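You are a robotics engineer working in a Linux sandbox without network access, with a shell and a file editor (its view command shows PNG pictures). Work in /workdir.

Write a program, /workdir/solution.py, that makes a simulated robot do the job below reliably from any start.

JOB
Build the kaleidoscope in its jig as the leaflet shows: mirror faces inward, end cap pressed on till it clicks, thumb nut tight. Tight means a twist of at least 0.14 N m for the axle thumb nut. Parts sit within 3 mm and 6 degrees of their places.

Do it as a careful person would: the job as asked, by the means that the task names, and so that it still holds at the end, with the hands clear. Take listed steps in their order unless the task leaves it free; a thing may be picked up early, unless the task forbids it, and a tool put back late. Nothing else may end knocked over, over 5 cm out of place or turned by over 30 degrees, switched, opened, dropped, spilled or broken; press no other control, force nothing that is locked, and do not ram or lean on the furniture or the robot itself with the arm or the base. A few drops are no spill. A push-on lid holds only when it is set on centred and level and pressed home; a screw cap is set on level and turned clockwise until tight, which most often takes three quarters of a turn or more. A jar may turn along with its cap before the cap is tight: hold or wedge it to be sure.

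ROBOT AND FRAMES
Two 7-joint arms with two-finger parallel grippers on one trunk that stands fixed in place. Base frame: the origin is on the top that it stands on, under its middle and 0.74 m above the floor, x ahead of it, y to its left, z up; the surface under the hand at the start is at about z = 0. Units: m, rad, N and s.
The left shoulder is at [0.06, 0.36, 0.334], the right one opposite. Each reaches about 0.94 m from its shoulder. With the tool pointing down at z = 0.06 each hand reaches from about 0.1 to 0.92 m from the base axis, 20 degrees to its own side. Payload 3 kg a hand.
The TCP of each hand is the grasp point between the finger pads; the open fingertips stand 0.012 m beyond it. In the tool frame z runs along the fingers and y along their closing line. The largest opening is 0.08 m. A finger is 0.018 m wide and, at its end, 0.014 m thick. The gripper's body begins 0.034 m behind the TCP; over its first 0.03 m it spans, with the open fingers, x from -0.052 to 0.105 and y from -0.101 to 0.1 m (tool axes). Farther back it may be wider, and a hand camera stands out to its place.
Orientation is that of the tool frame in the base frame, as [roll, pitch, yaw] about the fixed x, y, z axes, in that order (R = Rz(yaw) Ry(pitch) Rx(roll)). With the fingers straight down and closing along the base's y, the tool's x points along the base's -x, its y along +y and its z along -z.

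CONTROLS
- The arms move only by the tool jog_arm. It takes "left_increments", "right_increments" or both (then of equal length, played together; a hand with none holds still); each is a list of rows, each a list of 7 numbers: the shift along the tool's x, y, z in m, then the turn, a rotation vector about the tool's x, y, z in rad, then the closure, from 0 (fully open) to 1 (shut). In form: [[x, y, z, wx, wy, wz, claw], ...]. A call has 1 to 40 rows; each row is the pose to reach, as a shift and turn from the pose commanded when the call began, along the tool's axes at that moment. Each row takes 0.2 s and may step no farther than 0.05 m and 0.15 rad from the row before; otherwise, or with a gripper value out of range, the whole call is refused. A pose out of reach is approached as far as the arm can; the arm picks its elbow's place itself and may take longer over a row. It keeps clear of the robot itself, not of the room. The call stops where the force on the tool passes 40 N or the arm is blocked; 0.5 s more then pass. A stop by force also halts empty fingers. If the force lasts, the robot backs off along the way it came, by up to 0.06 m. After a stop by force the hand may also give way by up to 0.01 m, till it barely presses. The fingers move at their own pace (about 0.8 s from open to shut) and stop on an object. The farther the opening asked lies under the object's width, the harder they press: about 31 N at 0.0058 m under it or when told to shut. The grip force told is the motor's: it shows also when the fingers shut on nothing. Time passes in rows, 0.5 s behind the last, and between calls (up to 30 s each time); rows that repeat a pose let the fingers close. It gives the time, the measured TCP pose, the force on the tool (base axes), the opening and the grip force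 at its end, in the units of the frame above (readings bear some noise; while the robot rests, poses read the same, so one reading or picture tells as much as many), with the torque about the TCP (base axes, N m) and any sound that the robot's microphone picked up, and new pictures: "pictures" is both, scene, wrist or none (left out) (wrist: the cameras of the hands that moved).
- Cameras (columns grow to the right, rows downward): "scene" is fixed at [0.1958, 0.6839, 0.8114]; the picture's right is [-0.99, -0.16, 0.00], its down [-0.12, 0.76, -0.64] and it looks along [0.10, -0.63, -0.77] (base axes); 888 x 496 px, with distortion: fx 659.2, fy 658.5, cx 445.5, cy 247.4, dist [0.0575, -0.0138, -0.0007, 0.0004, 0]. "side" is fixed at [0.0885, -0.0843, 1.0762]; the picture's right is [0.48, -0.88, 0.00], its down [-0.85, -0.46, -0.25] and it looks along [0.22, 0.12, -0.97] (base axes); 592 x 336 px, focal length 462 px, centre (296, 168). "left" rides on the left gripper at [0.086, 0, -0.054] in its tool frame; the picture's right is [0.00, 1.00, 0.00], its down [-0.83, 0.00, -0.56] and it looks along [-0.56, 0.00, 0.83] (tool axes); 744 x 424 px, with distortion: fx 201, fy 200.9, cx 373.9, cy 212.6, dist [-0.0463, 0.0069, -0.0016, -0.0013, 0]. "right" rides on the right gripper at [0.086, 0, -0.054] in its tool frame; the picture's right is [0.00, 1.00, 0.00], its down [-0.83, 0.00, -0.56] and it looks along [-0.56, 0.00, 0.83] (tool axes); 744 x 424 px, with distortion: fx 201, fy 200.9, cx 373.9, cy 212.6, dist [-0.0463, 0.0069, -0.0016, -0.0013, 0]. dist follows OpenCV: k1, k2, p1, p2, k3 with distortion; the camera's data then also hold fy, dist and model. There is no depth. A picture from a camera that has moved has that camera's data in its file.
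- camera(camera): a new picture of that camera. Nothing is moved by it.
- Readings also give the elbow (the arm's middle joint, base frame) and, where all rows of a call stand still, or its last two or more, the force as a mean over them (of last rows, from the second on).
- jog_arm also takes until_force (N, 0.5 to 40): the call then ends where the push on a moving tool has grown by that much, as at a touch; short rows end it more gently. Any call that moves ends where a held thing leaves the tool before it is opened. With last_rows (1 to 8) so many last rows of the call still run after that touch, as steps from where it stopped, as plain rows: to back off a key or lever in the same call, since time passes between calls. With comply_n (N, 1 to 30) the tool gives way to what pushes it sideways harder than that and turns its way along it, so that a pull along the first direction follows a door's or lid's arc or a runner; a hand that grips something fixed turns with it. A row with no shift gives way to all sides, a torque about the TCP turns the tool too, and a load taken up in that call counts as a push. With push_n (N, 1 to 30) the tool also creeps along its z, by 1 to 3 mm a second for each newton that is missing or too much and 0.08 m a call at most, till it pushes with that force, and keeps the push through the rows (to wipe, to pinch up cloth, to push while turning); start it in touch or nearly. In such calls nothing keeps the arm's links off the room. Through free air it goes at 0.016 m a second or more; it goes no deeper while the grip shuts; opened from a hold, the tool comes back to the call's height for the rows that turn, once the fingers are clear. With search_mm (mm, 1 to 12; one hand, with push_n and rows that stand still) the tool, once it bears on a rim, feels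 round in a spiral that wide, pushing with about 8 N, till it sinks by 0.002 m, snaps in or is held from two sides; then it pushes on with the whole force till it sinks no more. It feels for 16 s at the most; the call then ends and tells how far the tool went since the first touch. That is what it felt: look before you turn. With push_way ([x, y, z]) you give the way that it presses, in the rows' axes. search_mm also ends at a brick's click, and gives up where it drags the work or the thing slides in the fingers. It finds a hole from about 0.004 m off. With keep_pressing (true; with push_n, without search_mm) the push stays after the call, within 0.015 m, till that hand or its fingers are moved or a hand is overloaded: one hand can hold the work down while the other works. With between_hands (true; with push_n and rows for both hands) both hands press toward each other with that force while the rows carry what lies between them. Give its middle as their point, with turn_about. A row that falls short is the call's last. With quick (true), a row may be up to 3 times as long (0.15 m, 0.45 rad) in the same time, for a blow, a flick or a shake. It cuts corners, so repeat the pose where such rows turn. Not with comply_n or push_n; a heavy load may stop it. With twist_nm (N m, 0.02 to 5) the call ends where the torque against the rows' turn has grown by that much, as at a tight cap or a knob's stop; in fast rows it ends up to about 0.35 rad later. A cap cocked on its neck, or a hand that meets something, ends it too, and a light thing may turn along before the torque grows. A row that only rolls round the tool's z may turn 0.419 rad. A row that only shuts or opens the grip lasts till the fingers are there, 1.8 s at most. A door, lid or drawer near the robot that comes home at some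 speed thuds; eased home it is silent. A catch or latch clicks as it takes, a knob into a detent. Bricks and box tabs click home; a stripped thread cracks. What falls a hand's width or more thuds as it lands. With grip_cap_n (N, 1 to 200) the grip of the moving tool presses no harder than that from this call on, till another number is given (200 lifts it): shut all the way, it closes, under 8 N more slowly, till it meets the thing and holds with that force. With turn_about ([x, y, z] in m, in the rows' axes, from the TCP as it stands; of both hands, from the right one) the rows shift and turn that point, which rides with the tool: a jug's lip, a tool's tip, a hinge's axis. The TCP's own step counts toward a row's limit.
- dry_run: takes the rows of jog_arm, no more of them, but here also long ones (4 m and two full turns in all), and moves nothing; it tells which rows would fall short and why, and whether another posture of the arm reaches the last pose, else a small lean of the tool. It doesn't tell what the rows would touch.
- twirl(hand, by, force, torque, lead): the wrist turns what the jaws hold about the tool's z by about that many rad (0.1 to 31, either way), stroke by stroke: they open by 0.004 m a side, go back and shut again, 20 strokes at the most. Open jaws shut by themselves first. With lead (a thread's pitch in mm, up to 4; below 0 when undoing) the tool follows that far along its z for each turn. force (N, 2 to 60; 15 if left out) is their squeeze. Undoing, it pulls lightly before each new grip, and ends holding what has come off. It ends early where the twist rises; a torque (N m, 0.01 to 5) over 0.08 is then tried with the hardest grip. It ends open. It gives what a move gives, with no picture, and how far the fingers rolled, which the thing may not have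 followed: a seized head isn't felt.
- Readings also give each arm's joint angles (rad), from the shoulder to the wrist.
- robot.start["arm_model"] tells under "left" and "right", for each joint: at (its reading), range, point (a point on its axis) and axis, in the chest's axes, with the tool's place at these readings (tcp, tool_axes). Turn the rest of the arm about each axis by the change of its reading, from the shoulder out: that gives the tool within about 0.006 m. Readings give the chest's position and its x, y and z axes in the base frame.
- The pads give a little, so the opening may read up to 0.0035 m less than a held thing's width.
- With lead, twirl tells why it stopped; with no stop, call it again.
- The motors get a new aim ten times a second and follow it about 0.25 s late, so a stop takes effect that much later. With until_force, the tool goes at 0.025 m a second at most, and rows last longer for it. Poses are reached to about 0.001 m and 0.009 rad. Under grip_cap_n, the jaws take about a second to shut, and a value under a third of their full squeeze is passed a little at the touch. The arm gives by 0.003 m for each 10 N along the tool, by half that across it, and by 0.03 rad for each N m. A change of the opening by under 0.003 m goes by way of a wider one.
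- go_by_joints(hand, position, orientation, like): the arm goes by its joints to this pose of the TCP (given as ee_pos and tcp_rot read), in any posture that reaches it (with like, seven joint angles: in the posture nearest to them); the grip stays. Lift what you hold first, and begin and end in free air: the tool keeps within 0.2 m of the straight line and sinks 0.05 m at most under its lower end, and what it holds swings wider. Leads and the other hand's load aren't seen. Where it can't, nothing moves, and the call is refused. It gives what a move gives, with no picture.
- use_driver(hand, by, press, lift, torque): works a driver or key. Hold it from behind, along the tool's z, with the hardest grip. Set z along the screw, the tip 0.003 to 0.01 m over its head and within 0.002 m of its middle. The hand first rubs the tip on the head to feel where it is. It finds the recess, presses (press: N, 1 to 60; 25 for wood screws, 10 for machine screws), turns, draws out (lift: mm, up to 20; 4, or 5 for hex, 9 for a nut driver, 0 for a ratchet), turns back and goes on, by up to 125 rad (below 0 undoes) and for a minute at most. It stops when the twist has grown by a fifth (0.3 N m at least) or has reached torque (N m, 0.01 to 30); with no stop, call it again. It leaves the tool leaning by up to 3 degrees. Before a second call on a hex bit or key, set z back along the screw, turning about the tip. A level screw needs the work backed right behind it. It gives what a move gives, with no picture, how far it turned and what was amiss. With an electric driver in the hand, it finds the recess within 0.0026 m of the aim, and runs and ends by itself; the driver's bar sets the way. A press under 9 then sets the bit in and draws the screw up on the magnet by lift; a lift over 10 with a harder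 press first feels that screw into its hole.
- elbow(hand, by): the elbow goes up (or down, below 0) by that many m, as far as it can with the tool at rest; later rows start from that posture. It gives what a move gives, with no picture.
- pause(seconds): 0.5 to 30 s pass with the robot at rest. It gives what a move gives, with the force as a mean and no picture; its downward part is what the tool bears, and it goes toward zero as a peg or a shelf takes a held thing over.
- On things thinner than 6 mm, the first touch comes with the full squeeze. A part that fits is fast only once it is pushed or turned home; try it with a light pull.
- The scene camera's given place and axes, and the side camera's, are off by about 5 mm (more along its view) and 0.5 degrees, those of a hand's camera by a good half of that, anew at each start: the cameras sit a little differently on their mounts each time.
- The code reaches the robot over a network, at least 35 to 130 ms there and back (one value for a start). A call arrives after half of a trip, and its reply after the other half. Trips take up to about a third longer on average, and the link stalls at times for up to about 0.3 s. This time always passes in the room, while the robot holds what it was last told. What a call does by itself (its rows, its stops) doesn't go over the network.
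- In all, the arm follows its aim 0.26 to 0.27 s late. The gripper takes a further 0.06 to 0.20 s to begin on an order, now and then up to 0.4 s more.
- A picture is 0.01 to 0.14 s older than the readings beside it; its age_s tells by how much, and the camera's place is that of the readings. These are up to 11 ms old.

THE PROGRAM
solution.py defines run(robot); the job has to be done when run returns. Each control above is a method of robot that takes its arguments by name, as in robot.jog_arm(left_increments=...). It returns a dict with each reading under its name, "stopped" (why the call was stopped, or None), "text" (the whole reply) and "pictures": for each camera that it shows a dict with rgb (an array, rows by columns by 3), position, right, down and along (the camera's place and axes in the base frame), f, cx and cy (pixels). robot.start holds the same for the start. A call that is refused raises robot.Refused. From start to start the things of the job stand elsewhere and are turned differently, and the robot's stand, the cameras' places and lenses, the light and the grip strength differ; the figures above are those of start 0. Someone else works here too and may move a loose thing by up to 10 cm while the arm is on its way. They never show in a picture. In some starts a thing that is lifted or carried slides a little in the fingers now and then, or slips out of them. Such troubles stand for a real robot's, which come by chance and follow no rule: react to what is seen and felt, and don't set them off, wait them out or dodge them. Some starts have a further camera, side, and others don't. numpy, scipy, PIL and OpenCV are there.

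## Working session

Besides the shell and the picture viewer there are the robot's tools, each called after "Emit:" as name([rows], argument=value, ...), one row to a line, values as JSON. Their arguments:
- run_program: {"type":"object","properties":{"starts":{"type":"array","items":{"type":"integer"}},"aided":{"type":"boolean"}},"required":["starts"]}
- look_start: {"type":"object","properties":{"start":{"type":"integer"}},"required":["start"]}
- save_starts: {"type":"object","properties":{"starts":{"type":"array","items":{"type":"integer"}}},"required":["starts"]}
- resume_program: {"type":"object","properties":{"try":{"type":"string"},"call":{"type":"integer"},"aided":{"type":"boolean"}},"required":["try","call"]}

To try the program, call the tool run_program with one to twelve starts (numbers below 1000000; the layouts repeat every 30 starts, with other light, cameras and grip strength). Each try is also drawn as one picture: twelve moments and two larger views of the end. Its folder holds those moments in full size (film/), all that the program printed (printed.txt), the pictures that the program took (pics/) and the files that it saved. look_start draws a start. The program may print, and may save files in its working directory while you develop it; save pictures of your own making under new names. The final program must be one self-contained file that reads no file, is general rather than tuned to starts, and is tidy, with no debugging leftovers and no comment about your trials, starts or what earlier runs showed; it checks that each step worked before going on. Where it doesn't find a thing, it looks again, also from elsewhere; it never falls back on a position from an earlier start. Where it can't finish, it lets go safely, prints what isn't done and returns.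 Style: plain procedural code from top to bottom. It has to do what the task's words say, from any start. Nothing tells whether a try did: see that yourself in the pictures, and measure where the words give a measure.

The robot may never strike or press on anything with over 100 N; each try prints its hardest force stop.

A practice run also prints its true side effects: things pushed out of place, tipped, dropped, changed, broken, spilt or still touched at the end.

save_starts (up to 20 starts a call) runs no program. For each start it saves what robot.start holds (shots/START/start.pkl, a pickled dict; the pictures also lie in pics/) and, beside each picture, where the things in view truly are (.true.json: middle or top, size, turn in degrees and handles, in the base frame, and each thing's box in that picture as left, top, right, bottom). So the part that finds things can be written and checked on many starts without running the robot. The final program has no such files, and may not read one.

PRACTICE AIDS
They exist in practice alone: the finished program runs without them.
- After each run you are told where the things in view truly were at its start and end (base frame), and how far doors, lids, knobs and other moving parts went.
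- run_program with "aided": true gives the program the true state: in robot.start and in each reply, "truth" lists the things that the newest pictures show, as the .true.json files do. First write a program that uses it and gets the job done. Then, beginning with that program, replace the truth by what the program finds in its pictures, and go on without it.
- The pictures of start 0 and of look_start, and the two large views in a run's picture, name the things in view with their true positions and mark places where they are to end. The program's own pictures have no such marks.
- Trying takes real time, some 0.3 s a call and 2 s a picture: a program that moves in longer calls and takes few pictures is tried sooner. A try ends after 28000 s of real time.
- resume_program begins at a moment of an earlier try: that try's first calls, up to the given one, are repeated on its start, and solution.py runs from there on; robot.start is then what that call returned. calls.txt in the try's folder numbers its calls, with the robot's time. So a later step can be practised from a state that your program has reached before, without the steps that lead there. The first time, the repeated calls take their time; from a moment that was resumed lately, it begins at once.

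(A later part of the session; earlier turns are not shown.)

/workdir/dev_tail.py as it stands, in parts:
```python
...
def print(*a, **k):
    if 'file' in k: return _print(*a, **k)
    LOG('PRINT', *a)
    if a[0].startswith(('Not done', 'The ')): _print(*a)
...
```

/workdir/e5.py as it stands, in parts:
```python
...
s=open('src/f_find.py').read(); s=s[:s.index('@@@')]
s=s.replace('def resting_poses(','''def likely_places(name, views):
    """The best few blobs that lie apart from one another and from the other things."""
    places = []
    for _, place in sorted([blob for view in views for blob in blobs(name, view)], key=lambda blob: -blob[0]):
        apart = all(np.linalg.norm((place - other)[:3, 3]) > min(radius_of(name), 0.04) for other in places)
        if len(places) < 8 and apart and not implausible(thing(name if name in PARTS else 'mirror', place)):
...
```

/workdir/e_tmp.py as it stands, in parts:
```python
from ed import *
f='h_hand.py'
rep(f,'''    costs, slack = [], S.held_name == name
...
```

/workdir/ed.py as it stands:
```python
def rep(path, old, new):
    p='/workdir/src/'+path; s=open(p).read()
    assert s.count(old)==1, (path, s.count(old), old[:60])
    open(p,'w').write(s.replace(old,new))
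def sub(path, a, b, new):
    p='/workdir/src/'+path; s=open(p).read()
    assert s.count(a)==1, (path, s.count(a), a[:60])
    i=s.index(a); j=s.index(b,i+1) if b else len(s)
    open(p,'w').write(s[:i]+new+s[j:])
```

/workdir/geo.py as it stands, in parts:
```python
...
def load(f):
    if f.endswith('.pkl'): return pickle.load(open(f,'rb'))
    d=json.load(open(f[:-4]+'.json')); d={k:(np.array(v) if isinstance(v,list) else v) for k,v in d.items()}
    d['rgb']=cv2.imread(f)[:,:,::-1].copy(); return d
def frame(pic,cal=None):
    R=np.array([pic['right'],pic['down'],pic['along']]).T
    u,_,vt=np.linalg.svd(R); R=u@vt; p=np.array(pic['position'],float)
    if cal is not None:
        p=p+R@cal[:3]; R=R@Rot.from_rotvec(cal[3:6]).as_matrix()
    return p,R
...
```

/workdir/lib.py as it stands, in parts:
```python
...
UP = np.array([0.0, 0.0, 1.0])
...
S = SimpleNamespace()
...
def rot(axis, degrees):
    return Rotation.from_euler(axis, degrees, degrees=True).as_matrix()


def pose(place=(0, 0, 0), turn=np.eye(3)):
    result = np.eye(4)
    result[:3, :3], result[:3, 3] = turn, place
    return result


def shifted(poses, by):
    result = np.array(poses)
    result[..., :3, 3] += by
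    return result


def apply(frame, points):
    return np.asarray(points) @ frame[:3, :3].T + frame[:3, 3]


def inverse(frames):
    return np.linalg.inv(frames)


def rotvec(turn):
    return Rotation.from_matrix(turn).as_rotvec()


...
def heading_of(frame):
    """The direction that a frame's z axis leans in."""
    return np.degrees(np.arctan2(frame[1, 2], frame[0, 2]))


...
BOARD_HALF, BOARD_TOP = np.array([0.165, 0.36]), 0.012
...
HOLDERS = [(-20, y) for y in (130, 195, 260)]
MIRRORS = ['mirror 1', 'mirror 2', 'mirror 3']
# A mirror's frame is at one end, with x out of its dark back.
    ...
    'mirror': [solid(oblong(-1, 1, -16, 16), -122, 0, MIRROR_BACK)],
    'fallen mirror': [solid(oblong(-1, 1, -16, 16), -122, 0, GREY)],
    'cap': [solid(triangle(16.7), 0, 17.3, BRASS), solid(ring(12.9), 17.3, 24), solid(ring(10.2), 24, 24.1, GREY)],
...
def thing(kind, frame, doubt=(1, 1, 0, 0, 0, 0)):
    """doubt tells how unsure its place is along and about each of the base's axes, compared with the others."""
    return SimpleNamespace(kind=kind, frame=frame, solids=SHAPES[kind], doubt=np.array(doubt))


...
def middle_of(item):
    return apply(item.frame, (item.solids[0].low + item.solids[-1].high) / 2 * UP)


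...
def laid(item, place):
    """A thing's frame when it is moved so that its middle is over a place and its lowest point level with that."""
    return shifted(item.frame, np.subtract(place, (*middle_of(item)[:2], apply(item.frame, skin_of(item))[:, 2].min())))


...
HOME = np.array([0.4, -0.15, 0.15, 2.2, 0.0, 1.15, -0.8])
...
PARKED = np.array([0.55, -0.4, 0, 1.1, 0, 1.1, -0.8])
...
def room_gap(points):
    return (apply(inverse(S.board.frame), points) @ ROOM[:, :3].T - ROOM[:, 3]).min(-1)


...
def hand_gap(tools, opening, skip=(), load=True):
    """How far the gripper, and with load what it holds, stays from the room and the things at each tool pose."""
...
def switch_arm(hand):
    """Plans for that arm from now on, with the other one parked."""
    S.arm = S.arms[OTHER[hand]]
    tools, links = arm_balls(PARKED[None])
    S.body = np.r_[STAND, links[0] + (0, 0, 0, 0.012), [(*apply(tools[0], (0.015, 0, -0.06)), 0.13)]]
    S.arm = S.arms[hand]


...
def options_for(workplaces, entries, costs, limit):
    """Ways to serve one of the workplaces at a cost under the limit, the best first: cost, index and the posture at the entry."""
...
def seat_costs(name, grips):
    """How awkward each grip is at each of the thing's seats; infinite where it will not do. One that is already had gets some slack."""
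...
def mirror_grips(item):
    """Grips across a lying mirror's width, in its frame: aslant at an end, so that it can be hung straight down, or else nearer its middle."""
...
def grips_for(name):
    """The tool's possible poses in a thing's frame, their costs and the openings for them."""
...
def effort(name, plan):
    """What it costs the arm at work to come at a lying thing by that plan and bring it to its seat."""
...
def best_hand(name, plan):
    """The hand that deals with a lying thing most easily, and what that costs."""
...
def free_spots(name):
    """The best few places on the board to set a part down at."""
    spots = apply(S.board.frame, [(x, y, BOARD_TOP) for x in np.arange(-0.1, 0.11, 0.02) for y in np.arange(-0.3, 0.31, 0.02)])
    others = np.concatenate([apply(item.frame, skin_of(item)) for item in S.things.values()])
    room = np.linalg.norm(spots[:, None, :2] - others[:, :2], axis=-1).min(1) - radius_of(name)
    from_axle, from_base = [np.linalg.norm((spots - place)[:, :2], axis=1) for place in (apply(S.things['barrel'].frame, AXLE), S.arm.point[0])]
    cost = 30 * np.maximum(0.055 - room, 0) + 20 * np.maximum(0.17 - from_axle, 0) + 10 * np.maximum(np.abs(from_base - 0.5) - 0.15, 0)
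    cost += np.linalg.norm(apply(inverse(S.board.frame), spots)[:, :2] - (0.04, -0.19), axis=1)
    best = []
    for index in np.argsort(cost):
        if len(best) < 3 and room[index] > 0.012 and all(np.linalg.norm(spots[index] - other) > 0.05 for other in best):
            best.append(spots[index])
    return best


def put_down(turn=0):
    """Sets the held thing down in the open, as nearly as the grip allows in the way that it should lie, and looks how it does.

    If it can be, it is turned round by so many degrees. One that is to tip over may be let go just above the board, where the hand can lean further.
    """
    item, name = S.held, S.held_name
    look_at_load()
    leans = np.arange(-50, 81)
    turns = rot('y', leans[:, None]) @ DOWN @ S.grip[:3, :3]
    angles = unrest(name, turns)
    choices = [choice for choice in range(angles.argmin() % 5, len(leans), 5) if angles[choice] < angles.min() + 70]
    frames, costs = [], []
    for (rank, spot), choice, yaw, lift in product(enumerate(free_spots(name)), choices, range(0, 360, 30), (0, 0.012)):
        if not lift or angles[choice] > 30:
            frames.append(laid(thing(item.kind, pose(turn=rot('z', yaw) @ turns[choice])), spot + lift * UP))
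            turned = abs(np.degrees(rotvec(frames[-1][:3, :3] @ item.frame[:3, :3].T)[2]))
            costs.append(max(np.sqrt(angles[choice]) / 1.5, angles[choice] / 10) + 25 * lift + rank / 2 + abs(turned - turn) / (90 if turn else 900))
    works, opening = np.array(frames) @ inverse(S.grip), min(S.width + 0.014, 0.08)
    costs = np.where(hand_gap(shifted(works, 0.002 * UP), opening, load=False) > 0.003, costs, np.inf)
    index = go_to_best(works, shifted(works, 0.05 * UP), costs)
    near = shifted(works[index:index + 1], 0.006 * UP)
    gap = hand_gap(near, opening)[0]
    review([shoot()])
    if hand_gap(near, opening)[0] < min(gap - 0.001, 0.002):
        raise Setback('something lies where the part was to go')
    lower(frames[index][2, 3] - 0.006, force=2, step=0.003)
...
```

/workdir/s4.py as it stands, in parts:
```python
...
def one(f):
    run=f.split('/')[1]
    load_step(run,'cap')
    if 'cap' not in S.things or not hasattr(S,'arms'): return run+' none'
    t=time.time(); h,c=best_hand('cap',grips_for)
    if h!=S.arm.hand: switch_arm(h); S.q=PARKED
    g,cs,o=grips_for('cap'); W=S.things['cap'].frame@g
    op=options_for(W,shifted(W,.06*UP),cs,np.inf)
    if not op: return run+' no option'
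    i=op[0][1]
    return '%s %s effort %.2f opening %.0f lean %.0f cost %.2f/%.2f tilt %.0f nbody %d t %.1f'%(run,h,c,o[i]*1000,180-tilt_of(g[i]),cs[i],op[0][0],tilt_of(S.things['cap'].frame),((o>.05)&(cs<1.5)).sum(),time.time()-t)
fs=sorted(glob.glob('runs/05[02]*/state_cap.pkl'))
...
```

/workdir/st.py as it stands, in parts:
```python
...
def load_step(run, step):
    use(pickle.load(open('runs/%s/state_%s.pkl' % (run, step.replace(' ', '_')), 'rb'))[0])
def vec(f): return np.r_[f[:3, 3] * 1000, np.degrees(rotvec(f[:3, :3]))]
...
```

View /workdir/runs/060_start212/film.png

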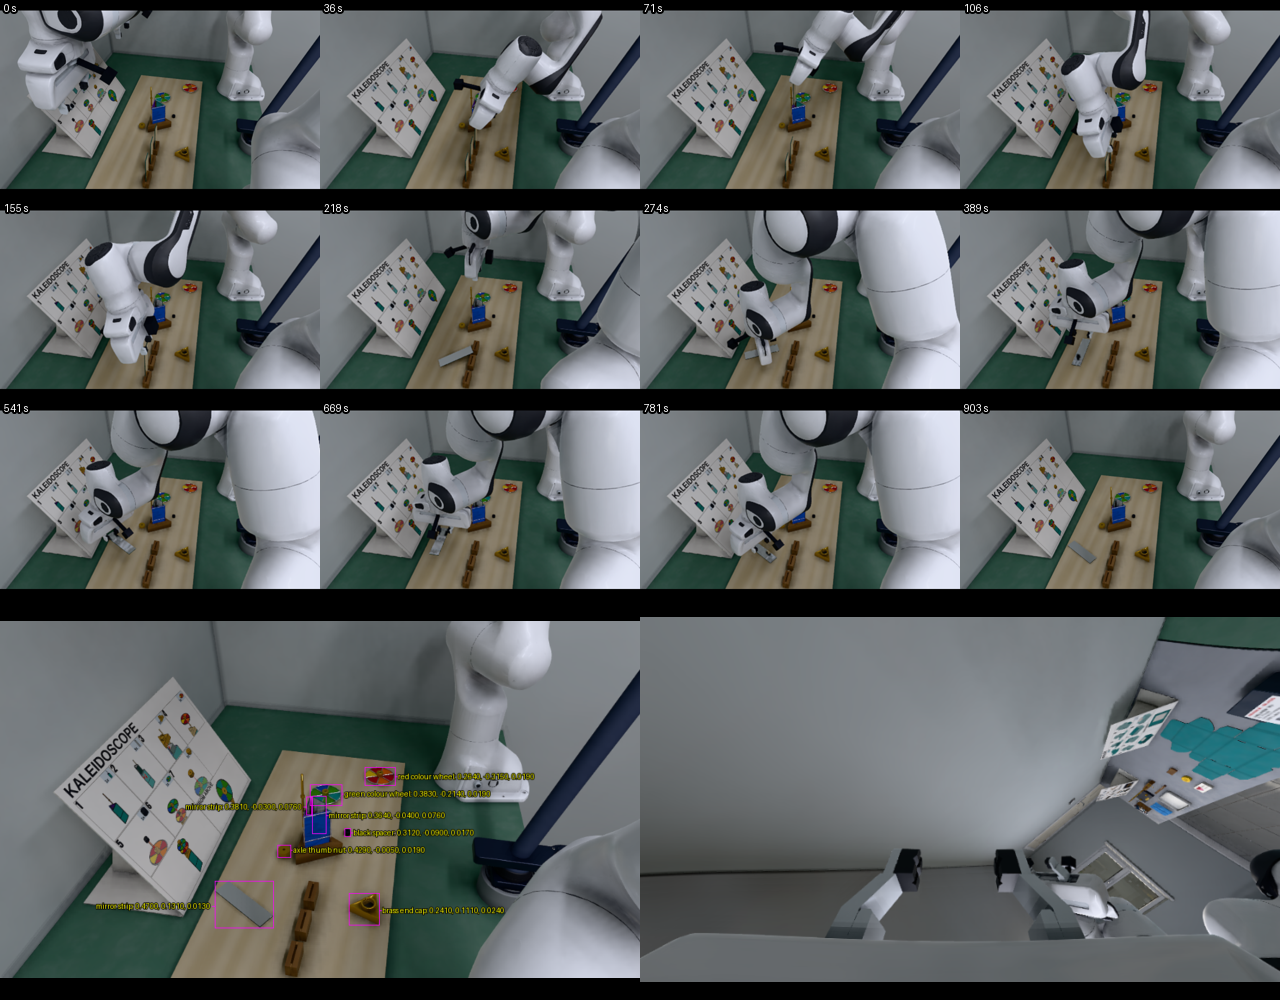

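View /workdir/runs/060_start217/film.png

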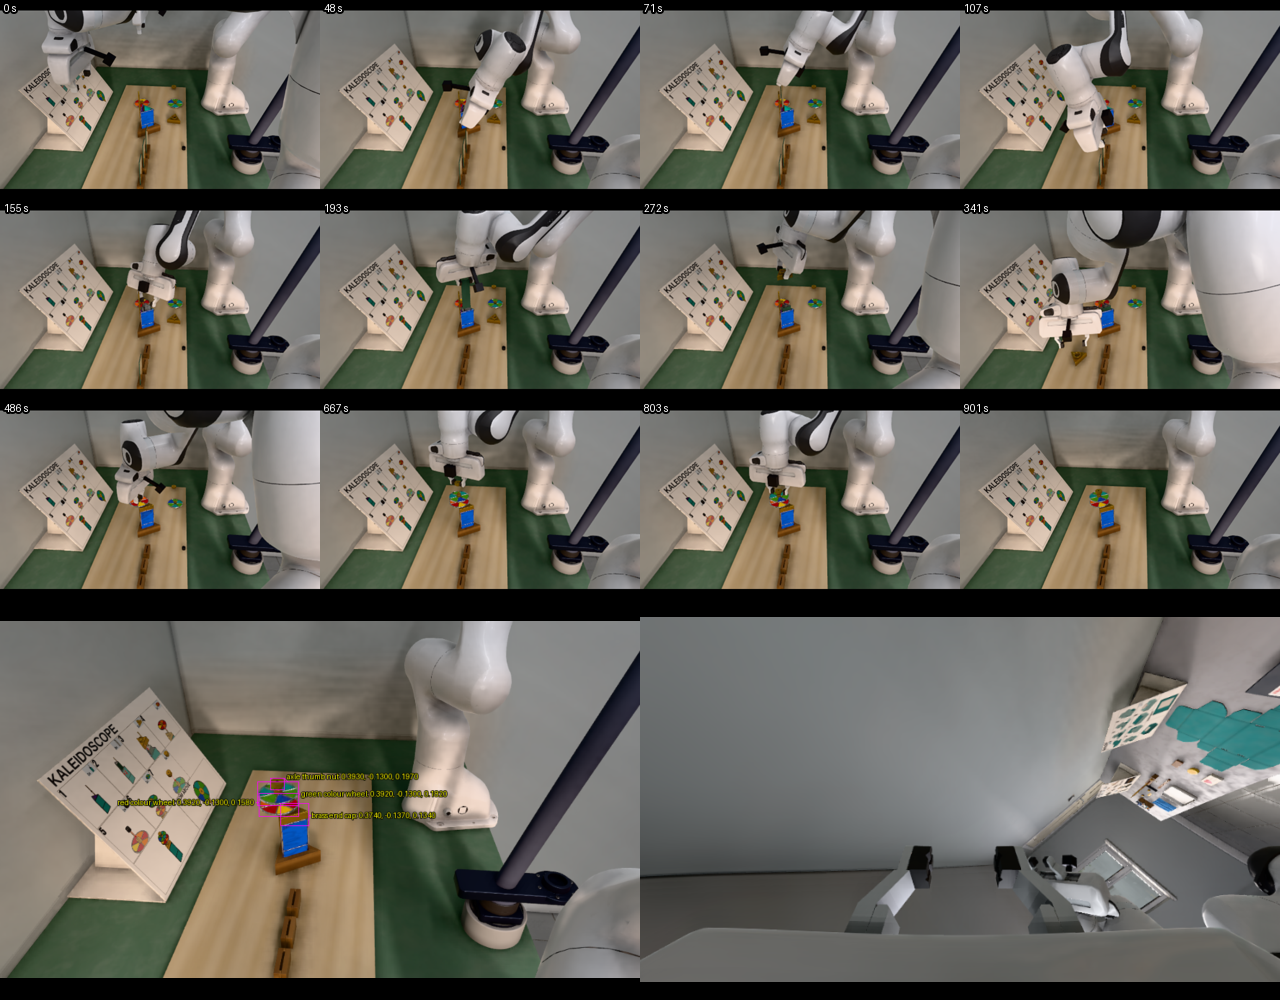

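```bash
cd /workdir; cat > s6.py <<'E'
from st import *
load_step('059_start62','mirror 3')
print(vec(S.board.frame), S.arm.hand, S.things.keys())
name='mirror 3'
def put(x,y,head,shiny_up):
    it=thing('fallen mirror',laid(thing('mirror',pose(turn=rot('z',head)@rot('y',-90))),(x,y,BOARD_TOP)),(1.3,1.3,0,0,0,1))
    if (it.frame[2,0]>0)==shiny_up: it.frame=it.frame@pose(turn=rot('z',180))
    S.things[name]=it; return it
ch=list(product((0,1),(0.015,0.025,0.04,0.06),(45,38,25,10,0,-15)))
for x,y,head in ((.47,.131,150),(.47,.131,90),(.47,.131,30),(.43,.13,20)):
  it=put(x,y,head,True)
  for h in ('left','right'):
    switch_arm(h); S.q=PARKED
    g,c,o=grips_for(name); W=it.frame@g
    op=options_for(W,shifted(W,.06*UP),c,np.inf)
    print(x,y,head,h,'finite',[(ch[i],round(c[i],1)) for i in np.argsort(c)[:6]],'\n    best',[(ch[i],round(k,2)) for k,i,_ in op[:3]],'effort %.2f'%effort(name,grips_for))
print(free_spots(name))
E
python s6.py; python - <<'E'
import json,glob,numpy as np
fs=sorted(glob.glob('/workdir/runs/060_start212/pics/*.json')); print(fs[:3], json.load(open(fs[-1])).keys())
E
```

```text
[369.69 -29.94  -0.     0.     0.     0.03] right dict_keys(['mirror 3', 'jig', 'barrel', 'red wheel', 'green wheel', 'cap', 'nut', 'spacer', 'mirror 1', 'mirror 2'])
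0.47 0.131 150 left finite [((0, 0.025, 0), np.float64(2.4)), ((1, 0.015, 0), np.float64(2.4)), ((0, 0.06, 0), np.float64(2.4)), ((0, 0.04, 0), np.float64(2.4)), ((1, 0.04, 0), np.float64(2.4)), ((1, 0.06, 0), np.float64(2.4))] 
    best [((0, 0.025, 0), np.float64(2.57)), ((0, 0.025, 0), np.float64(2.63)), ((0, 0.025, 0), np.float64(2.66))] effort 4.57
0.47 0.131 150 right finite [((0, 0.025, 0), np.float64(2.4)), ((1, 0.015, 0), np.float64(2.4)), ((0, 0.06, 0), np.float64(2.4)), ((0, 0.04, 0), np.float64(2.4)), ((1, 0.04, 0), np.float64(2.4)), ((1, 0.06, 0), np.float64(2.4))] 
    best [((1, 0.015, 0), np.float64(2.53)), ((1, 0.025, 0), np.float64(2.6)), ((1, 0.015, 0), np.float64(2.61))] effort 4.53
0.47 0.131 90 left finite [((0, 0.015, 0), np.float64(2.4)), ((0, 0.025, 0), np.float64(2.4)), ((0, 0.06, 0), np.float64(2.4)), ((0, 0.04, 0), np.float64(2.4)), ((1, 0.015, 0), np.float64(2.4)), ((1, 0.06, 0), np.float64(2.4))] 
    best [((0, 0.015, 0), np.float64(2.57)), ((0, 0.04, 0), np.float64(2.64)), ((0, 0.06, 0), np.float64(2.65))] effort 4.57
0.47 0.131 90 right finite [((0, 0.015, 0), np.float64(2.4)), ((0, 0.025, 0), np.float64(2.4)), ((0, 0.06, 0), np.float64(2.4)), ((0, 0.04, 0), np.float64(2.4)), ((1, 0.015, 0), np.float64(2.4)), ((1, 0.06, 0), np.float64(2.4))] 
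    best [((1, 0.06, 0), np.float64(2.53)), ((1, 0.06, 0), np.float64(2.61)), ((1, 0.06, 0), np.float64(2.64))] effort 4.53
0.47 0.131 30 left finite [((0, 0.015, 0), np.float64(2.4)), ((0, 0.025, 0), np.float64(2.4)), ((0, 0.06, 0), np.float64(2.4)), ((0, 0.04, 0), np.float64(2.4)), ((1, 0.04, 0), np.float64(2.4)), ((1, 0.06, 0), np.float64(2.4))] 
    best [((0, 0.06, 0), np.float64(2.58)), ((0, 0.015, 0), np.float64(2.62)), ((0, 0.06, 0), np.float64(2.64))] effort 4.58
0.47 0.131 30 right finite [((0, 0.015, 0), np.float64(2.4)), ((0, 0.025, 0), np.float64(2.4)), ((0, 0.06, 0), np.float64(2.4)), ((0, 0.04, 0), np.float64(2.4)), ((1, 0.04, 0), np.float64(2.4)), ((1, 0.06, 0), np.float64(2.4))] 
    best [((1, 0.015, 0), np.float64(2.63)), ((1, 0.06, 0), np.float64(2.64)), ((0, 0.06, 0), np.float64(2.67))] effort 4.63
0.43 0.13 20 left finite [((1, 0.025, 45), np.float64(0.4)), ((1, 0.015, 38), np.float64(1.0)), ((1, 0.025, 38), np.float64(1.0)), ((0, 0.025, 0), np.float64(2.4)), ((0, 0.04, 0), np.float64(2.4)), ((0, 0.06, 0), np.float64(2.4))] 
    best [((1, 0.025, 38), np.float64(2.31)), ((1, 0.025, 38), np.float64(2.36)), ((1, 0.025, 38), np.float64(2.44))] effort 3.40
0.43 0.13 20 right finite [((1, 0.025, 45), np.float64(0.4)), ((1, 0.015, 38), np.float64(1.0)), ((1, 0.025, 38), np.float64(1.0)), ((0, 0.025, 0), np.float64(2.4)), ((0, 0.04, 0), np.float64(2.4)), ((0, 0.06, 0), np.float64(2.4))] 
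    best [((1, 0.025, 38), np.float64(2.3)), ((1, 0.025, 38), np.float64(2.36)), ((1, 0.025, 38), np.float64(2.43))] effort 3.46
[array([ 0.47, -0.33,  0.01]), array([ 0.41, -0.33,  0.01]), array([ 0.27, -0.17,  0.01])]
['/workdir/runs/060_start212/pics/000_left.json', '/workdir/runs/060_start212/pics/000_right.json', '/workdir/runs/060_start212/pics/000_scene.json'] dict_keys(['position', 'right', 'down', 'along', 'f', 'cx', 'cy', 'fy', 'dist', 'model', 'age_s'])
```

```bash
cd /workdir; for d in runs/043_*; do echo "$(basename $d): $(grep PRINT $d/log.txt | cut -c7- | grep -v 'slipped out' | cut -c1-60 | tr '\n' '|' | cut -c1-330)"; done; ls runs/060_start212/pics | sed -n '40,150p' | grep png | tr '\n' ' '
```

```text
043_start0: mirror 1: the mirror 1 does not lie as it did|mirror 2: the mirror 2 does not lie as it did|mirror 3: the arm cannot get there|mirror 3: the arm cannot get there|mirror 3: the arm cannot get there|mirror 3: the arm cannot get there|mirror 3: the arm cannot get there|mirror 3: the arm cannot get there|mirror 3: the arm cannot get
043_start1: mirror 1: the mirror 1 does not lie as it did|mirror 1: no good grip on the mirror 1 was found|mirror 1: the hand was stopped: stopped in row 7 (right hand|mirror 2: the arm cannot get there|mirror 2: the arm cannot get there|mirror 2: the arm cannot get there|mirror 2: the arm cannot get there|mirror 2: the arm cannot get there
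043_start10: mirror 1: the mirror 1 is not to be found|mirror 2: the mirror 2 is not to be found|mirror 2: no dark mirror back is to be seen in the holder|mirror 2: the mirror 2 is not to be found|mirror 2: no dark mirror back is to be seen in the holder|mirror 2: the mirror 2 is not to be found|The kaleidoscope is built.|
043_start11: mirror 1: the arm cannot get there|mirror 1: the arm cannot get there|mirror 1: the arm cannot get there|mirror 1: the arm cannot get there|mirror 1: the arm cannot get there|mirror 1: the arm cannot get there|mirror 1: the arm cannot get there|mirror 1: the arm cannot get there|mirror 1: the arm cannot get there|mirror 1: the a
043_start12: mirror 2: the mirror 2 does not lie as it did|mirror 2: the mirror 2 does not lie as it did|mirror 2: the mirror 2 does not lie as it did|mirror 2: the mirror 2 is not to be found|mirror 3: the mirror 3 does not lie as it did|The kaleidoscope is built.|
043_start13: mirror 1: the mirror 1 is not to be found|mirror 1: no dark mirror back is to be seen in the holder|mirror 1: the mirror 1 is not to be found|mirror 1: no dark mirror back is to be seen in the holder|mirror 1: the mirror 1 is not to be found|mirror 2: the mirror 2 is not to be found|mirror 2: the fingers did not close on the mir
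043_start2: mirror 1: the mirror 1 is not to be found|mirror 1: no dark mirror back is to be seen in the holder|mirror 1: the mirror 1 is not to be found|mirror 1: no dark mirror back is to be seen in the holder|mirror 1: the mirror 1 is not to be found|mirror 2: the mirror 2 is not to be found|mirror 3: the mirror sticks in its groove|The 
043_start4: mirror 1: the arm cannot get there|mirror 1: the arm cannot get there|mirror 1: the arm cannot get there|mirror 1: the arm cannot get there|mirror 1: the arm cannot get there|mirror 1: the arm cannot get there|mirror 1: the arm cannot get there|mirror 1: the arm cannot get there|mirror 1: the arm cannot get there|mirror 1: the a
043_start5: mirror 1: the arm cannot get there|mirror 1: the arm cannot get there|mirror 1: the arm cannot get there|mirror 1: the arm cannot get there|mirror 1: the arm cannot get there|mirror 1: the arm cannot get there|mirror 1: the arm cannot get there|mirror 1: the arm cannot get there|mirror 1: the arm cannot get there|mirror 1: the a
043_start6: mirror 1: the mirror 1 does not lie as it did|mirror 1: the arm cannot get there|mirror 1: the arm cannot get there|mirror 1: the arm cannot get there|mirror 1: the arm cannot get there|mirror 1: the arm cannot get there|mirror 1: the arm cannot get there|mirror 1: the arm cannot get there|mirror 1: the arm cannot get there|mirr
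043_start7: mirror 1: the mirror 1 does not lie as it did|mirror 1: the arm cannot get there|mirror 1: the arm cannot get there|mirror 1: the arm cannot get there|mirror 1: the arm cannot get there|mirror 1: the arm cannot get there|mirror 1: the arm cannot get there|mirror 1: the arm cannot get there|mirror 1: the arm cannot get there|mirr
043_start8: mirror 2: the arm cannot get there|mirror 2: the arm cannot get there|mirror 2: the arm cannot get there|mirror 2: the arm cannot get there|mirror 2: the arm cannot get there|mirror 2: the arm cannot get there|mirror 2: the arm cannot get there|mirror 2: the arm cannot get there|mirror 2: the arm cannot get there|mirror 2: the a
124_right.png 128_right.png 141_right.png 146_right.png 150_right.png 154_right.png 163_left.png 166_left.png 171_left.png 174_left.png 177_left.png 183_left.png 186_left.png 191_left.png 197_left.png 199_left.png 203_left.png 208_left.png 213_left.png 216_left.png 220_left.png 227_left.png 229_left.png 232_left.png 238_left.png 242_left.png 245_left.png 250_left.png 256_left.png 258_left.png 262_left.png 267_left.png 271_left.png 275_left.png 279_left.png 285_left.png 287_left.png 292_left.png 297_left.png 303_left.png 306_left.png 310_left.png 316_left.png 318_left.png 322_left.png 327_left.png 331_left.png 334_left.png 339_left.png 345_left.png 347_left.png 350_left.png 356_left.png 360_left.png 363_left.png 367_left.png 
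```

```bash
cd /workdir; cat x_inject.py x_drop.py | head -70
```

```text
_cfg = json.load(open('/workdir/dev.json'))
rng = np.random.default_rng(int(abs(robot.start['right_ee_pos'][0]) * 1e6) + _cfg.get('seed', 0)) if 'robot' in globals() else np.random.default_rng(os.getpid())
_doom = [None]; _dropped = Counter()
_take_hold, _jog, _by_joints = take_hold, jog, by_joints
def take_hold(name):
    _take_hold(name); _doom[0] = None
    if any(k in name for k in _cfg['drop']) and not _dropped[name]:
        _doom[0] = rng.uniform(*_cfg.get('range', (0.02, 0.35))); _seat[0] = rng.integers(2)
        if rng.random() < _cfg.get('seat', 0): _doom[0] = 9
_seat = [0]; _line_up = line_up
def line_up(*a):
    if _doom[0] is not None and _seat[0]: _fall(np.zeros(3), 0)
    _line_up(*a)
    if _doom[0] is not None: _fall(np.zeros(3), 0)
def _fall(direction, speed):
    _doom[0] = None; _dropped[S.held_name] += 1
    LOG('DROP', S.held_name, 'at', vec(S.tool)[:3])
    held, name = S.held, S.held_name; S.held = None; S.closure = 1 - (S.width + 0.012) / 0.08
    play([[*(direction * speed * i), 0, 0, 0] for i in (1, 2, 3)], None); stand(2)
    S.closure = 1.0; S.held = held; stand(5)
    LOG('NOT DROPPED'); raise Setback('caught again')
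def jog(goal, step=0.03, force=8):
    if S.held and _doom[0] is not None:
        length = np.linalg.norm((goal - S.tool)[:3, 3])
        if length > _doom[0]:
            _jog(between(S.aim, goal, _doom[0] / length), step, force); _fall(unit((inverse(S.tool) @ goal)[:3, 3]), 0.005)
        _doom[0] -= length
    return _jog(goal, step, force)
def by_joints(goal, like):
    if S.held and _doom[0] is not None:
        length = np.linalg.norm((goal - S.tool)[:3, 3])
        if length > _doom[0] + 0.03:
            q = S.q + (like - S.q) * _doom[0] / length
            _by_joints(chain(q[None])[0][0], q); _fall(unit((inverse(S.tool) @ goal)[:3, 3]), min(0.015, (length - _doom[0]) / 3))
        _doom[0] = max(_doom[0] - length, 0.001)
    return _by_joints(goal, like)
_attempt2 = attempt
def attempt(name, step):
    ok = _attempt2(name, step); LOG('RESULT', name, ok, 't', S.reply['t'])
    if not ok:
        _print('FAILED', name)
        if S.held: succeeds(name, put_down); succeeds(name, get_clear)
    return True
STEP_TIME = _cfg.get('time', 300)
STEPS = [(a, stack if a == 'nut' else b) for a, b in STEPS]
rng = np.random.default_rng(int(abs(robot_seed)) if 'robot_seed' in globals() else os.getpid())
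def drop(name):
    pick(name)
    seats = S.things['barrel'].frame @ seats_of(name)
    works = seats @ inverse(S.grip)
    q = options_for(works, shifted(works, 0.125 * UP), np.zeros(1), np.inf)[0][2]
    way = [S.q] + route(q)
    path = np.concatenate([joint_way(a, b)[:-1] for a, b in zip(way, way[1:])])
    tools = chain(path)[0]; d = np.r_[0, np.cumsum(np.linalg.norm(np.diff(tools[:, :3, 3], axis=0), axis=1))]
    k = min(int(np.searchsorted(d, rng.uniform(-0.04, min(d[-1] - .03, 0.3)))), len(path) - 2)
    if k: travel([w for w in way[1:] if np.abs(path[:k] - w).max(1).min() < 1e-6] + [path[k]])
    direction = unit((inverse(tools[k]) @ tools[k + 1])[:3, 3]) * (k > 0)
    LOG('DROP at', vec(S.tool)[:3], k, d[k])
    S.held = S.held_name = None; S.closure = 0.45
    play([[*(direction * 0.02 * i), 0, 0, 0] for i in (1, 2, 3)], None)
    stand(5)
    jog(shifted(S.aim, 0.05 * UP))
def looks(_):
    for lookout in LOOKOUTS[:5] + LOOKOUTS[7:9]: look_from_lookout(*lookout)
    S.robot.camera(camera='scene')
def attempt(name, step):
    LOG('=== STEP', name, 'after call', _n[0]); pickle.dump((state(), _n[0]), open('state_%s.pkl' % name.replace(' ', '_'), 'wb'))
    succeeds(name, step, name); succeeds(name, get_clear); return True
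STEPS = [('survey', survey), *[(name, drop) for name in MIRRORS], ('looks', looks), ('end', lambda _: None)]
```

```bash
cd /workdir; cat > s7.py <<'E'
from st import *
import time
name='mirror 3'
def lying(spot,head,shiny_up):
    it=thing('fallen mirror',laid(thing('mirror',pose(turn=rot('z',head)@rot('y',-90))),spot),(1.3,1.3,0,0,0,1))
    if (it.frame[2,0]>0)==shiny_up: it.frame=it.frame@pose(turn=rot('z',180))
    return it
for run in ('059_start62','059_start131','059_start127'):
  load_step(run,'mirror 3'); del S.things[name]
  for shiny in (True,False):
    grips=mirror_grips(lying(apply(S.board.frame,(0,-.2,BOARD_TOP)),0,shiny))[0]
    sc=seat_costs(name,grips).min(0); ok=np.flatnonzero(np.isfinite(sc)); print(run,shiny,ok,sc[ok])
  for h in ('left','right'):
    switch_arm(h); print(h,[tuple((s[:2]*100).round().astype(int).tolist()) for s in free_spots(name)])
  grips=grips[ok[sc[ok]<.5]]
  t=time.time()
  for y in np.arange(-.3,.31,.04):
    row=[]
    for x in np.arange(-.1,.11,.04):
        spot=apply(S.board.frame,(x,y,BOARD_TOP)); F=np.array([lying(spot,hd,False).frame for hd in range(0,180,30)])
        free=np.array([hand_gap(f[None],0.0,load=False)[0] for f in F])
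        r=np.max([hand_gap(F@g,.044) for g in grips],0)>.006
        row.append(''.join('#' if a else '.' for a in r))
    print('%5.2f'%(y+S.board.frame[1,3]),' '.join(row))
  print(time.time()-t)
E
python s7.py
```

```text
059_start62 True [ 0  1  6  7 24 25 30 31] [0.  0.7 0.  0.7 0.  0.7 0.  0.7]
059_start62 False [ 0  1  6  7 24 25 30 31] [0.  0.7 0.  0.7 0.  0.7 0.  0.7]
left [(47, 13), (47, 19), (47, 27)]
right [(47, -33), (47, 13), (47, 19)]
-0.33 ...... ...... ...... ...... ...... ......
-0.29 ...... ...... ...... ...... ...... ......
-0.25 ...... ...... ...... ...... ...... ......
-0.21 ...... ...... ...... ...... ...... ......
-0.17 ...... ...... ...... ...... ...... ......
-0.13 ...... ...... ...... ...... ...... ......
-0.09 ...... ...... ...... ...... ...... ......
-0.05 ...... ...... ...... ...... ...... ......
-0.01 ...... ...... ...... ...... ...... ......
 0.03 ...... ...... ...... ...... ...... ......
 0.07 ...... ...... ...... ...... ...... ......
 0.11 ...... ...... ...... ...... ...... ......
 0.15 ...... ...... ...... ...... ...... ......
 0.19 ...... ...... ...... ...... ...... ......
 0.23 ...... ...... ...... ...... ...... ......
 0.27 ...... ...... ...... ...... ...... ......
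5.0783820152282715
059_start131 True [ 0  1  6  7 24 25 30 31] [0.  0.7 0.  0.7 0.  0.7 0.  0.7]
059_start131 False [ 0  1  6  7 24 25 30 31] [0.  0.7 0.  0.7 0.  0.7 0.  0.7]
left [(40, -15), (42, -9), (38, -21)]
right [(40, -15), (42, -9), (38, -21)]
-0.23 ...... ...... ...... ...... ...... ......
-0.19 ...... ...... ...... ...... ...... ......
-0.15 ...... ...... ...... ...... ...... ......
-0.11 ...... ...... ...... ...... ...... ......
-0.07 ...... ...... ...... ...... ...... ......
-0.03 ...... ...... ...... ...... ...... ......
 0.01 ...... ...... ...... ...... ...... ......
 0.05 ...... ...... ...... ...... ...... ......
 0.09 ...... ...... ...... ...... ...... ......
 0.13 ...... ...... ...... ...... ...... ......
 0.17 ...... ...... ...... ...... ...... ......
 0.21 ...... ...... ...... ...... ...... ......
 0.25 ...... ...... ...... ...... ...... ......
 0.29 ...... ...... ...... ...... ...... ......
 0.33 ...... ...... ...... ...... ...... ......
 0.37 ...... ...... ...... ...... ...... ......
4.773048639297485
059_start127 True [ 0  1  6  7 24 25 30 31] [0.  0.7 0.  0.7 0.  0.7 0.  0.7]
059_start127 False [ 0  1  6  7 24 25 30 31] [0.  0.7 0.  0.7 0.  0.7 0.  0.7]
left [(47, 3), (47, 9), (47, 17)]
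right [(47, 3), (47, 9), (47, 15)]
-0.43 ...... ...... ...... ...... ...... ......
-0.39 ...... ...... ...... ...... ...... ......
-0.35 ...... ...... ...... ...... ...... ......
-0.31 ...... ...... ...... ...... ...... ......
-0.27 ...... ...... ...... ...... ...... ......
-0.23 ...... ...... ...... ...... ...... ......
-0.19 ...... ...... ...... ...... ...... ......
-0.15 ...... ...... ...... ...... ...... ......
-0.11 ...... ...... ...... ...... ...... ......
-0.07 ...... ...... ...... ...... ...... ......
-0.03 ...... ...... ...... ...... ...... ......
 0.01 ...... ...... ...... ...... ...... ......
 0.05 ...... ...... ...... ...... ...... ......
 0.09 ...... ...... ...... ...... ...... ......
 0.13 ...... ...... ...... ...... ...... ......
 0.17 ...... ...... ...... ...... ...... ......
4.924410581588745
```

```bash
cd /workdir; sed -i 's/hand_gap(F@g,.044) for g in grips\],0)>.006/hand_gap(shifted(F@g,.002*UP),.044) for g in grips],0)>.0055/; s/for shiny in (True,False)/for shiny in (False,)/' s7.py; python s7.py
```

```text
059_start62 False [ 0  1  6  7 24 25 30 31] [0.  0.7 0.  0.7 0.  0.7 0.  0.7]
left [(47, 13), (47, 19), (47, 27)]
right [(47, -33), (47, 13), (47, 19)]
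-0.33 ##.### ##.### ###### ###### ###### ###..#
-0.29 #.###. #..### ...### #.#### .####. ###...
-0.25 ..###. ....## #.#### #.#### ..###. ..#...
-0.21 .##### ##..## #....# ###.## ..###. ......
-0.17 ###.## ###..# ##.... #..... ...... ..#...
-0.13 ###### ####.# .#.... #..... ..###. ......
-0.09 ###### ####.# #.##.. ##..## .#..#. ..#...
-0.05 ###### ##.### ...... ...### ...##. ......
-0.01 ####.. ####.# .....# ...... ..#.#. ......
 0.03 ###... .#.... #..... .#.... ..#... ....#.
 0.07 .##... ...... ...... ##.... ..#... ......
 0.11 ...#.. ...... #..... ##.... ..##.. ......
 0.15 ....#. ....## ##...# ###..# ..###. ......
 0.19 ...### #...## #..#.. ###..# ..###. ......
 0.23 ...#.. ##.### ###### ####.# ..###. ......
 0.27 ..##.. ####.# ###### ###### ..###. ....#.
4.911194562911987
059_start131 False [ 0  1  6  7 24 25 30 31] [0.  0.7 0.  0.7 0.  0.7 0.  0.7]
left [(40, -15), (42, -9), (38, -21)]
right [(40, -15), (42, -9), (38, -21)]
-0.23 .###.. ###### ###### ###### ###### ###.##
-0.19 ##.... ##...# ##..## ###### ###### ###.##
-0.15 ###..# ##..## ##.### ###### #####. ###.##
-0.11 ....## .#..## ###### ###### ..###. .##.##
-0.07 ...... ..##.# #..### #..### .####. .##...
-0.03 ...... ...... .....# #...## ...##. .##...
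 0.01 ...... .....# #..... #...## ....#. ..#...
 0.05 ...##. #.#.## ...... ...### ..##.. ......
 0.09 ...##. ####.# .....# .#.... ..#.#. ......
 0.13 .##.## ##...# #..... ##.... ..#... ....#.
 0.17 .##... ##...# #..... ##.... ..#... ......
 0.21 ..#... .#.... #..... ##.... ..##.. ......
 0.25 ..##.. ..#... ##.... ###..# ..###. ......
 0.29 ...... ...... #..#.. ###..# ..###. ......
 0.33 ...... ...... ####.. ####.# ..###. ......
 0.37 ..#... ..##.. #####. ###### ..###. ....#.
4.581608533859253
059_start127 False [ 0  1  6  7 24 25 30 31] [0.  0.7 0.  0.7 0.  0.7 0.  0.7]
left [(47, 3), (47, 9), (47, 17)]
right [(47, 3), (47, 9), (47, 15)]
-0.43 ####.. ###.## ###### ###### ###### ###..#
-0.39 #..### #..### #..### ###### #####. .##...
-0.35 #...## ..#### ..###. .####. .####. ..#...
-0.31 ##...# .#.##. ...#.. .##..# ..###. ......
-0.27 #..... ....#. ..#... #..... ...... ......
-0.23 ....#. ....## ...#.# ##.... ...... .#....
-0.19 ....## ...### ..##.. ##...# .#..#. ......
-0.15 ...### ....## ...#.. ...### ..###. ......
-0.11 #..### #..#.. .....# .#.... ..#.#. ......
-0.07 .....# ##...# #..... ##...# ..#... ....#.
-0.03 #...#. ##...# #..... ##.... ..#... ......
 0.01 .##### #....# #..... ##.... ..##.. ......
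 0.05 ###### ###.## ##...# ###..# ..###. ......
 0.09 ###### ##..## #..#.. ###..# ..###. ......
 0.13 ###### ##.### ###### ####.# ..###. ......
 0.17 ###### ###### ###### ###### ..###. ....#.
4.032783031463623
```

```bash
cd /workdir; python - <<'E'
from ed import *
f='h_hand.py'
rep(f,'''    cost += np.linalg.norm(apply(inverse(S.board.frame), spots)[:, :2] - (0.04, -0.19), axis=1)
''','''    cost += np.linalg.norm(apply(inverse(S.board.frame), spots)[:, :2] - (0.04, -0.19), axis=1)
    cost += 30 * (name in MIRRORS) * np.maximum(0.13 - room_gap(spots), 0)
''')
rep(f,'''def put_down(turn=0):''','''def regrip_cost(name, spot, heading):
    """What it costs to lay a mirror flat at a spot, by how few of the grips that suit its seat have room there."""
    mirror = thing('mirror', laid(thing('mirror', pose(turn=rot('z', heading) @ rot('y', -90))), spot))
    grips = mirror_grips(mirror)[0]
    works = mirror.frame @ grips[np.isfinite(seat_costs(name, grips).min(0))]
    return 4 / (1 + np.sum(hand_gap(shifted(works, 0.002 * UP), 0.044, load=False) > 0.0055))


def put_down(turn=0):''')
sub(f,'''    for (rank, spot), choice, yaw, lift in product''','''    works, opening = np.array(frames)''','''    for (rank, spot), yaw in product(enumerate(free_spots(name)), range(0, 360, 30)):
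        cost = rank / 2 + (regrip_cost(name, spot, yaw + heading_of(turns[angles.argmin()])) if name in MIRRORS else 0)
        for choice, lift in product(choices, (0, 0.012)):
            if not lift or angles[choice] > 30:
                frames.append(laid(thing(item.kind, pose(turn=rot('z', yaw) @ turns[choice])), spot + lift * UP))
                turned = abs(np.degrees(rotvec(frames[-1][:3, :3] @ item.frame[:3, :3].T)[2]))
                costs.append(cost + max(np.sqrt(angles[choice]) / 1.5, angles[choice] / 10) + 25 * lift + abs(turned - turn) / (90 if turn else 900))
''')
E
echo '{"exp":"x_inject.py","drop":["mirror 3"],"range":[0.11,0.3],"time":350,"until":"cap"}' > dev.json; ./build.sh
cat > s8.py <<'E'
from st import *
import lib,time
name='mirror 3'
class Stop(Exception): pass
def fake(works,entries,costs,limit=np.inf):
    op=options_for(works,entries,np.array(costs,float),limit); raise Stop(works[op[0][1]],op[0][0])
lib.go_to_best=fake; lib.look_at_load=lambda:True
for run in ('059_start62','059_start131','059_start127','059_start58'):
 for h in ('left','right'):
  load_step(run,'mirror 3'); del S.things[name]; switch_arm(h); S.q=HOME
  it=thing('mirror',laid(thing('mirror',pose(turn=rot('z',30)@rot('y',-90))),(.45,.1,BOARD_TOP)))
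  g=mirror_grips(it)[0][22]; S.held,S.held_name,S.grip,S.width=it,name,inverse(g),.031
  t=time.time()
  try: put_down(0)
  except Stop as e: F=e.args[0]@S.grip; c=e.args[1]
  t=time.time()-t
  S.held=S.held_name=None; S.things[name]=it=thing('fallen mirror',F); r=[]
  for flip in (0,180):
    it.frame=F@pose(turn=rot('z',flip)); r.append(best_hand(name,grips_for))
  print(run,h,(middle_of(it)*1000).round(),round(heading_of(F)),'%.2f'%c,'t%.1f'%t,[(a,round(float(b),2)) for a,b in r],flush=True)
E
timeout 200 python s8.py
```

```text
059_start62 left [ 270. -170.   13.] -60 0.72 t5.3 [('left', 1.66), ('left', 1.15)]
059_start62 right [ 410. -330.   13.] 60 0.77 t5.7 [('left', 2.52), ('left', 2.01)]
059_start131 left [ 360. -190.   13.] -120 0.62 t2.5 [('left', 2.01), ('left', 1.5)]
059_start131 right [ 360. -190.   13.] 150 0.71 t2.5 [('right', 2.16), ('right', 1.75)]
059_start127 left [469.  31.  13.] -60 1.57 t2.7 [('right', 3.53), ('left', 2.94)]
059_start127 right [ 370. -430.   13.] 90 1.11 t5.3 [('right', 2.15), ('right', 1.57)]
059_start58 left [ 370. -260.   13.] 180 0.69 t4.6 [('left', 3.18), ('left', 2.45)]
059_start58 right [ 410. -280.   13.] 120 0.72 t4.3 [('right', 2.15), ('right', 1.6)]
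```

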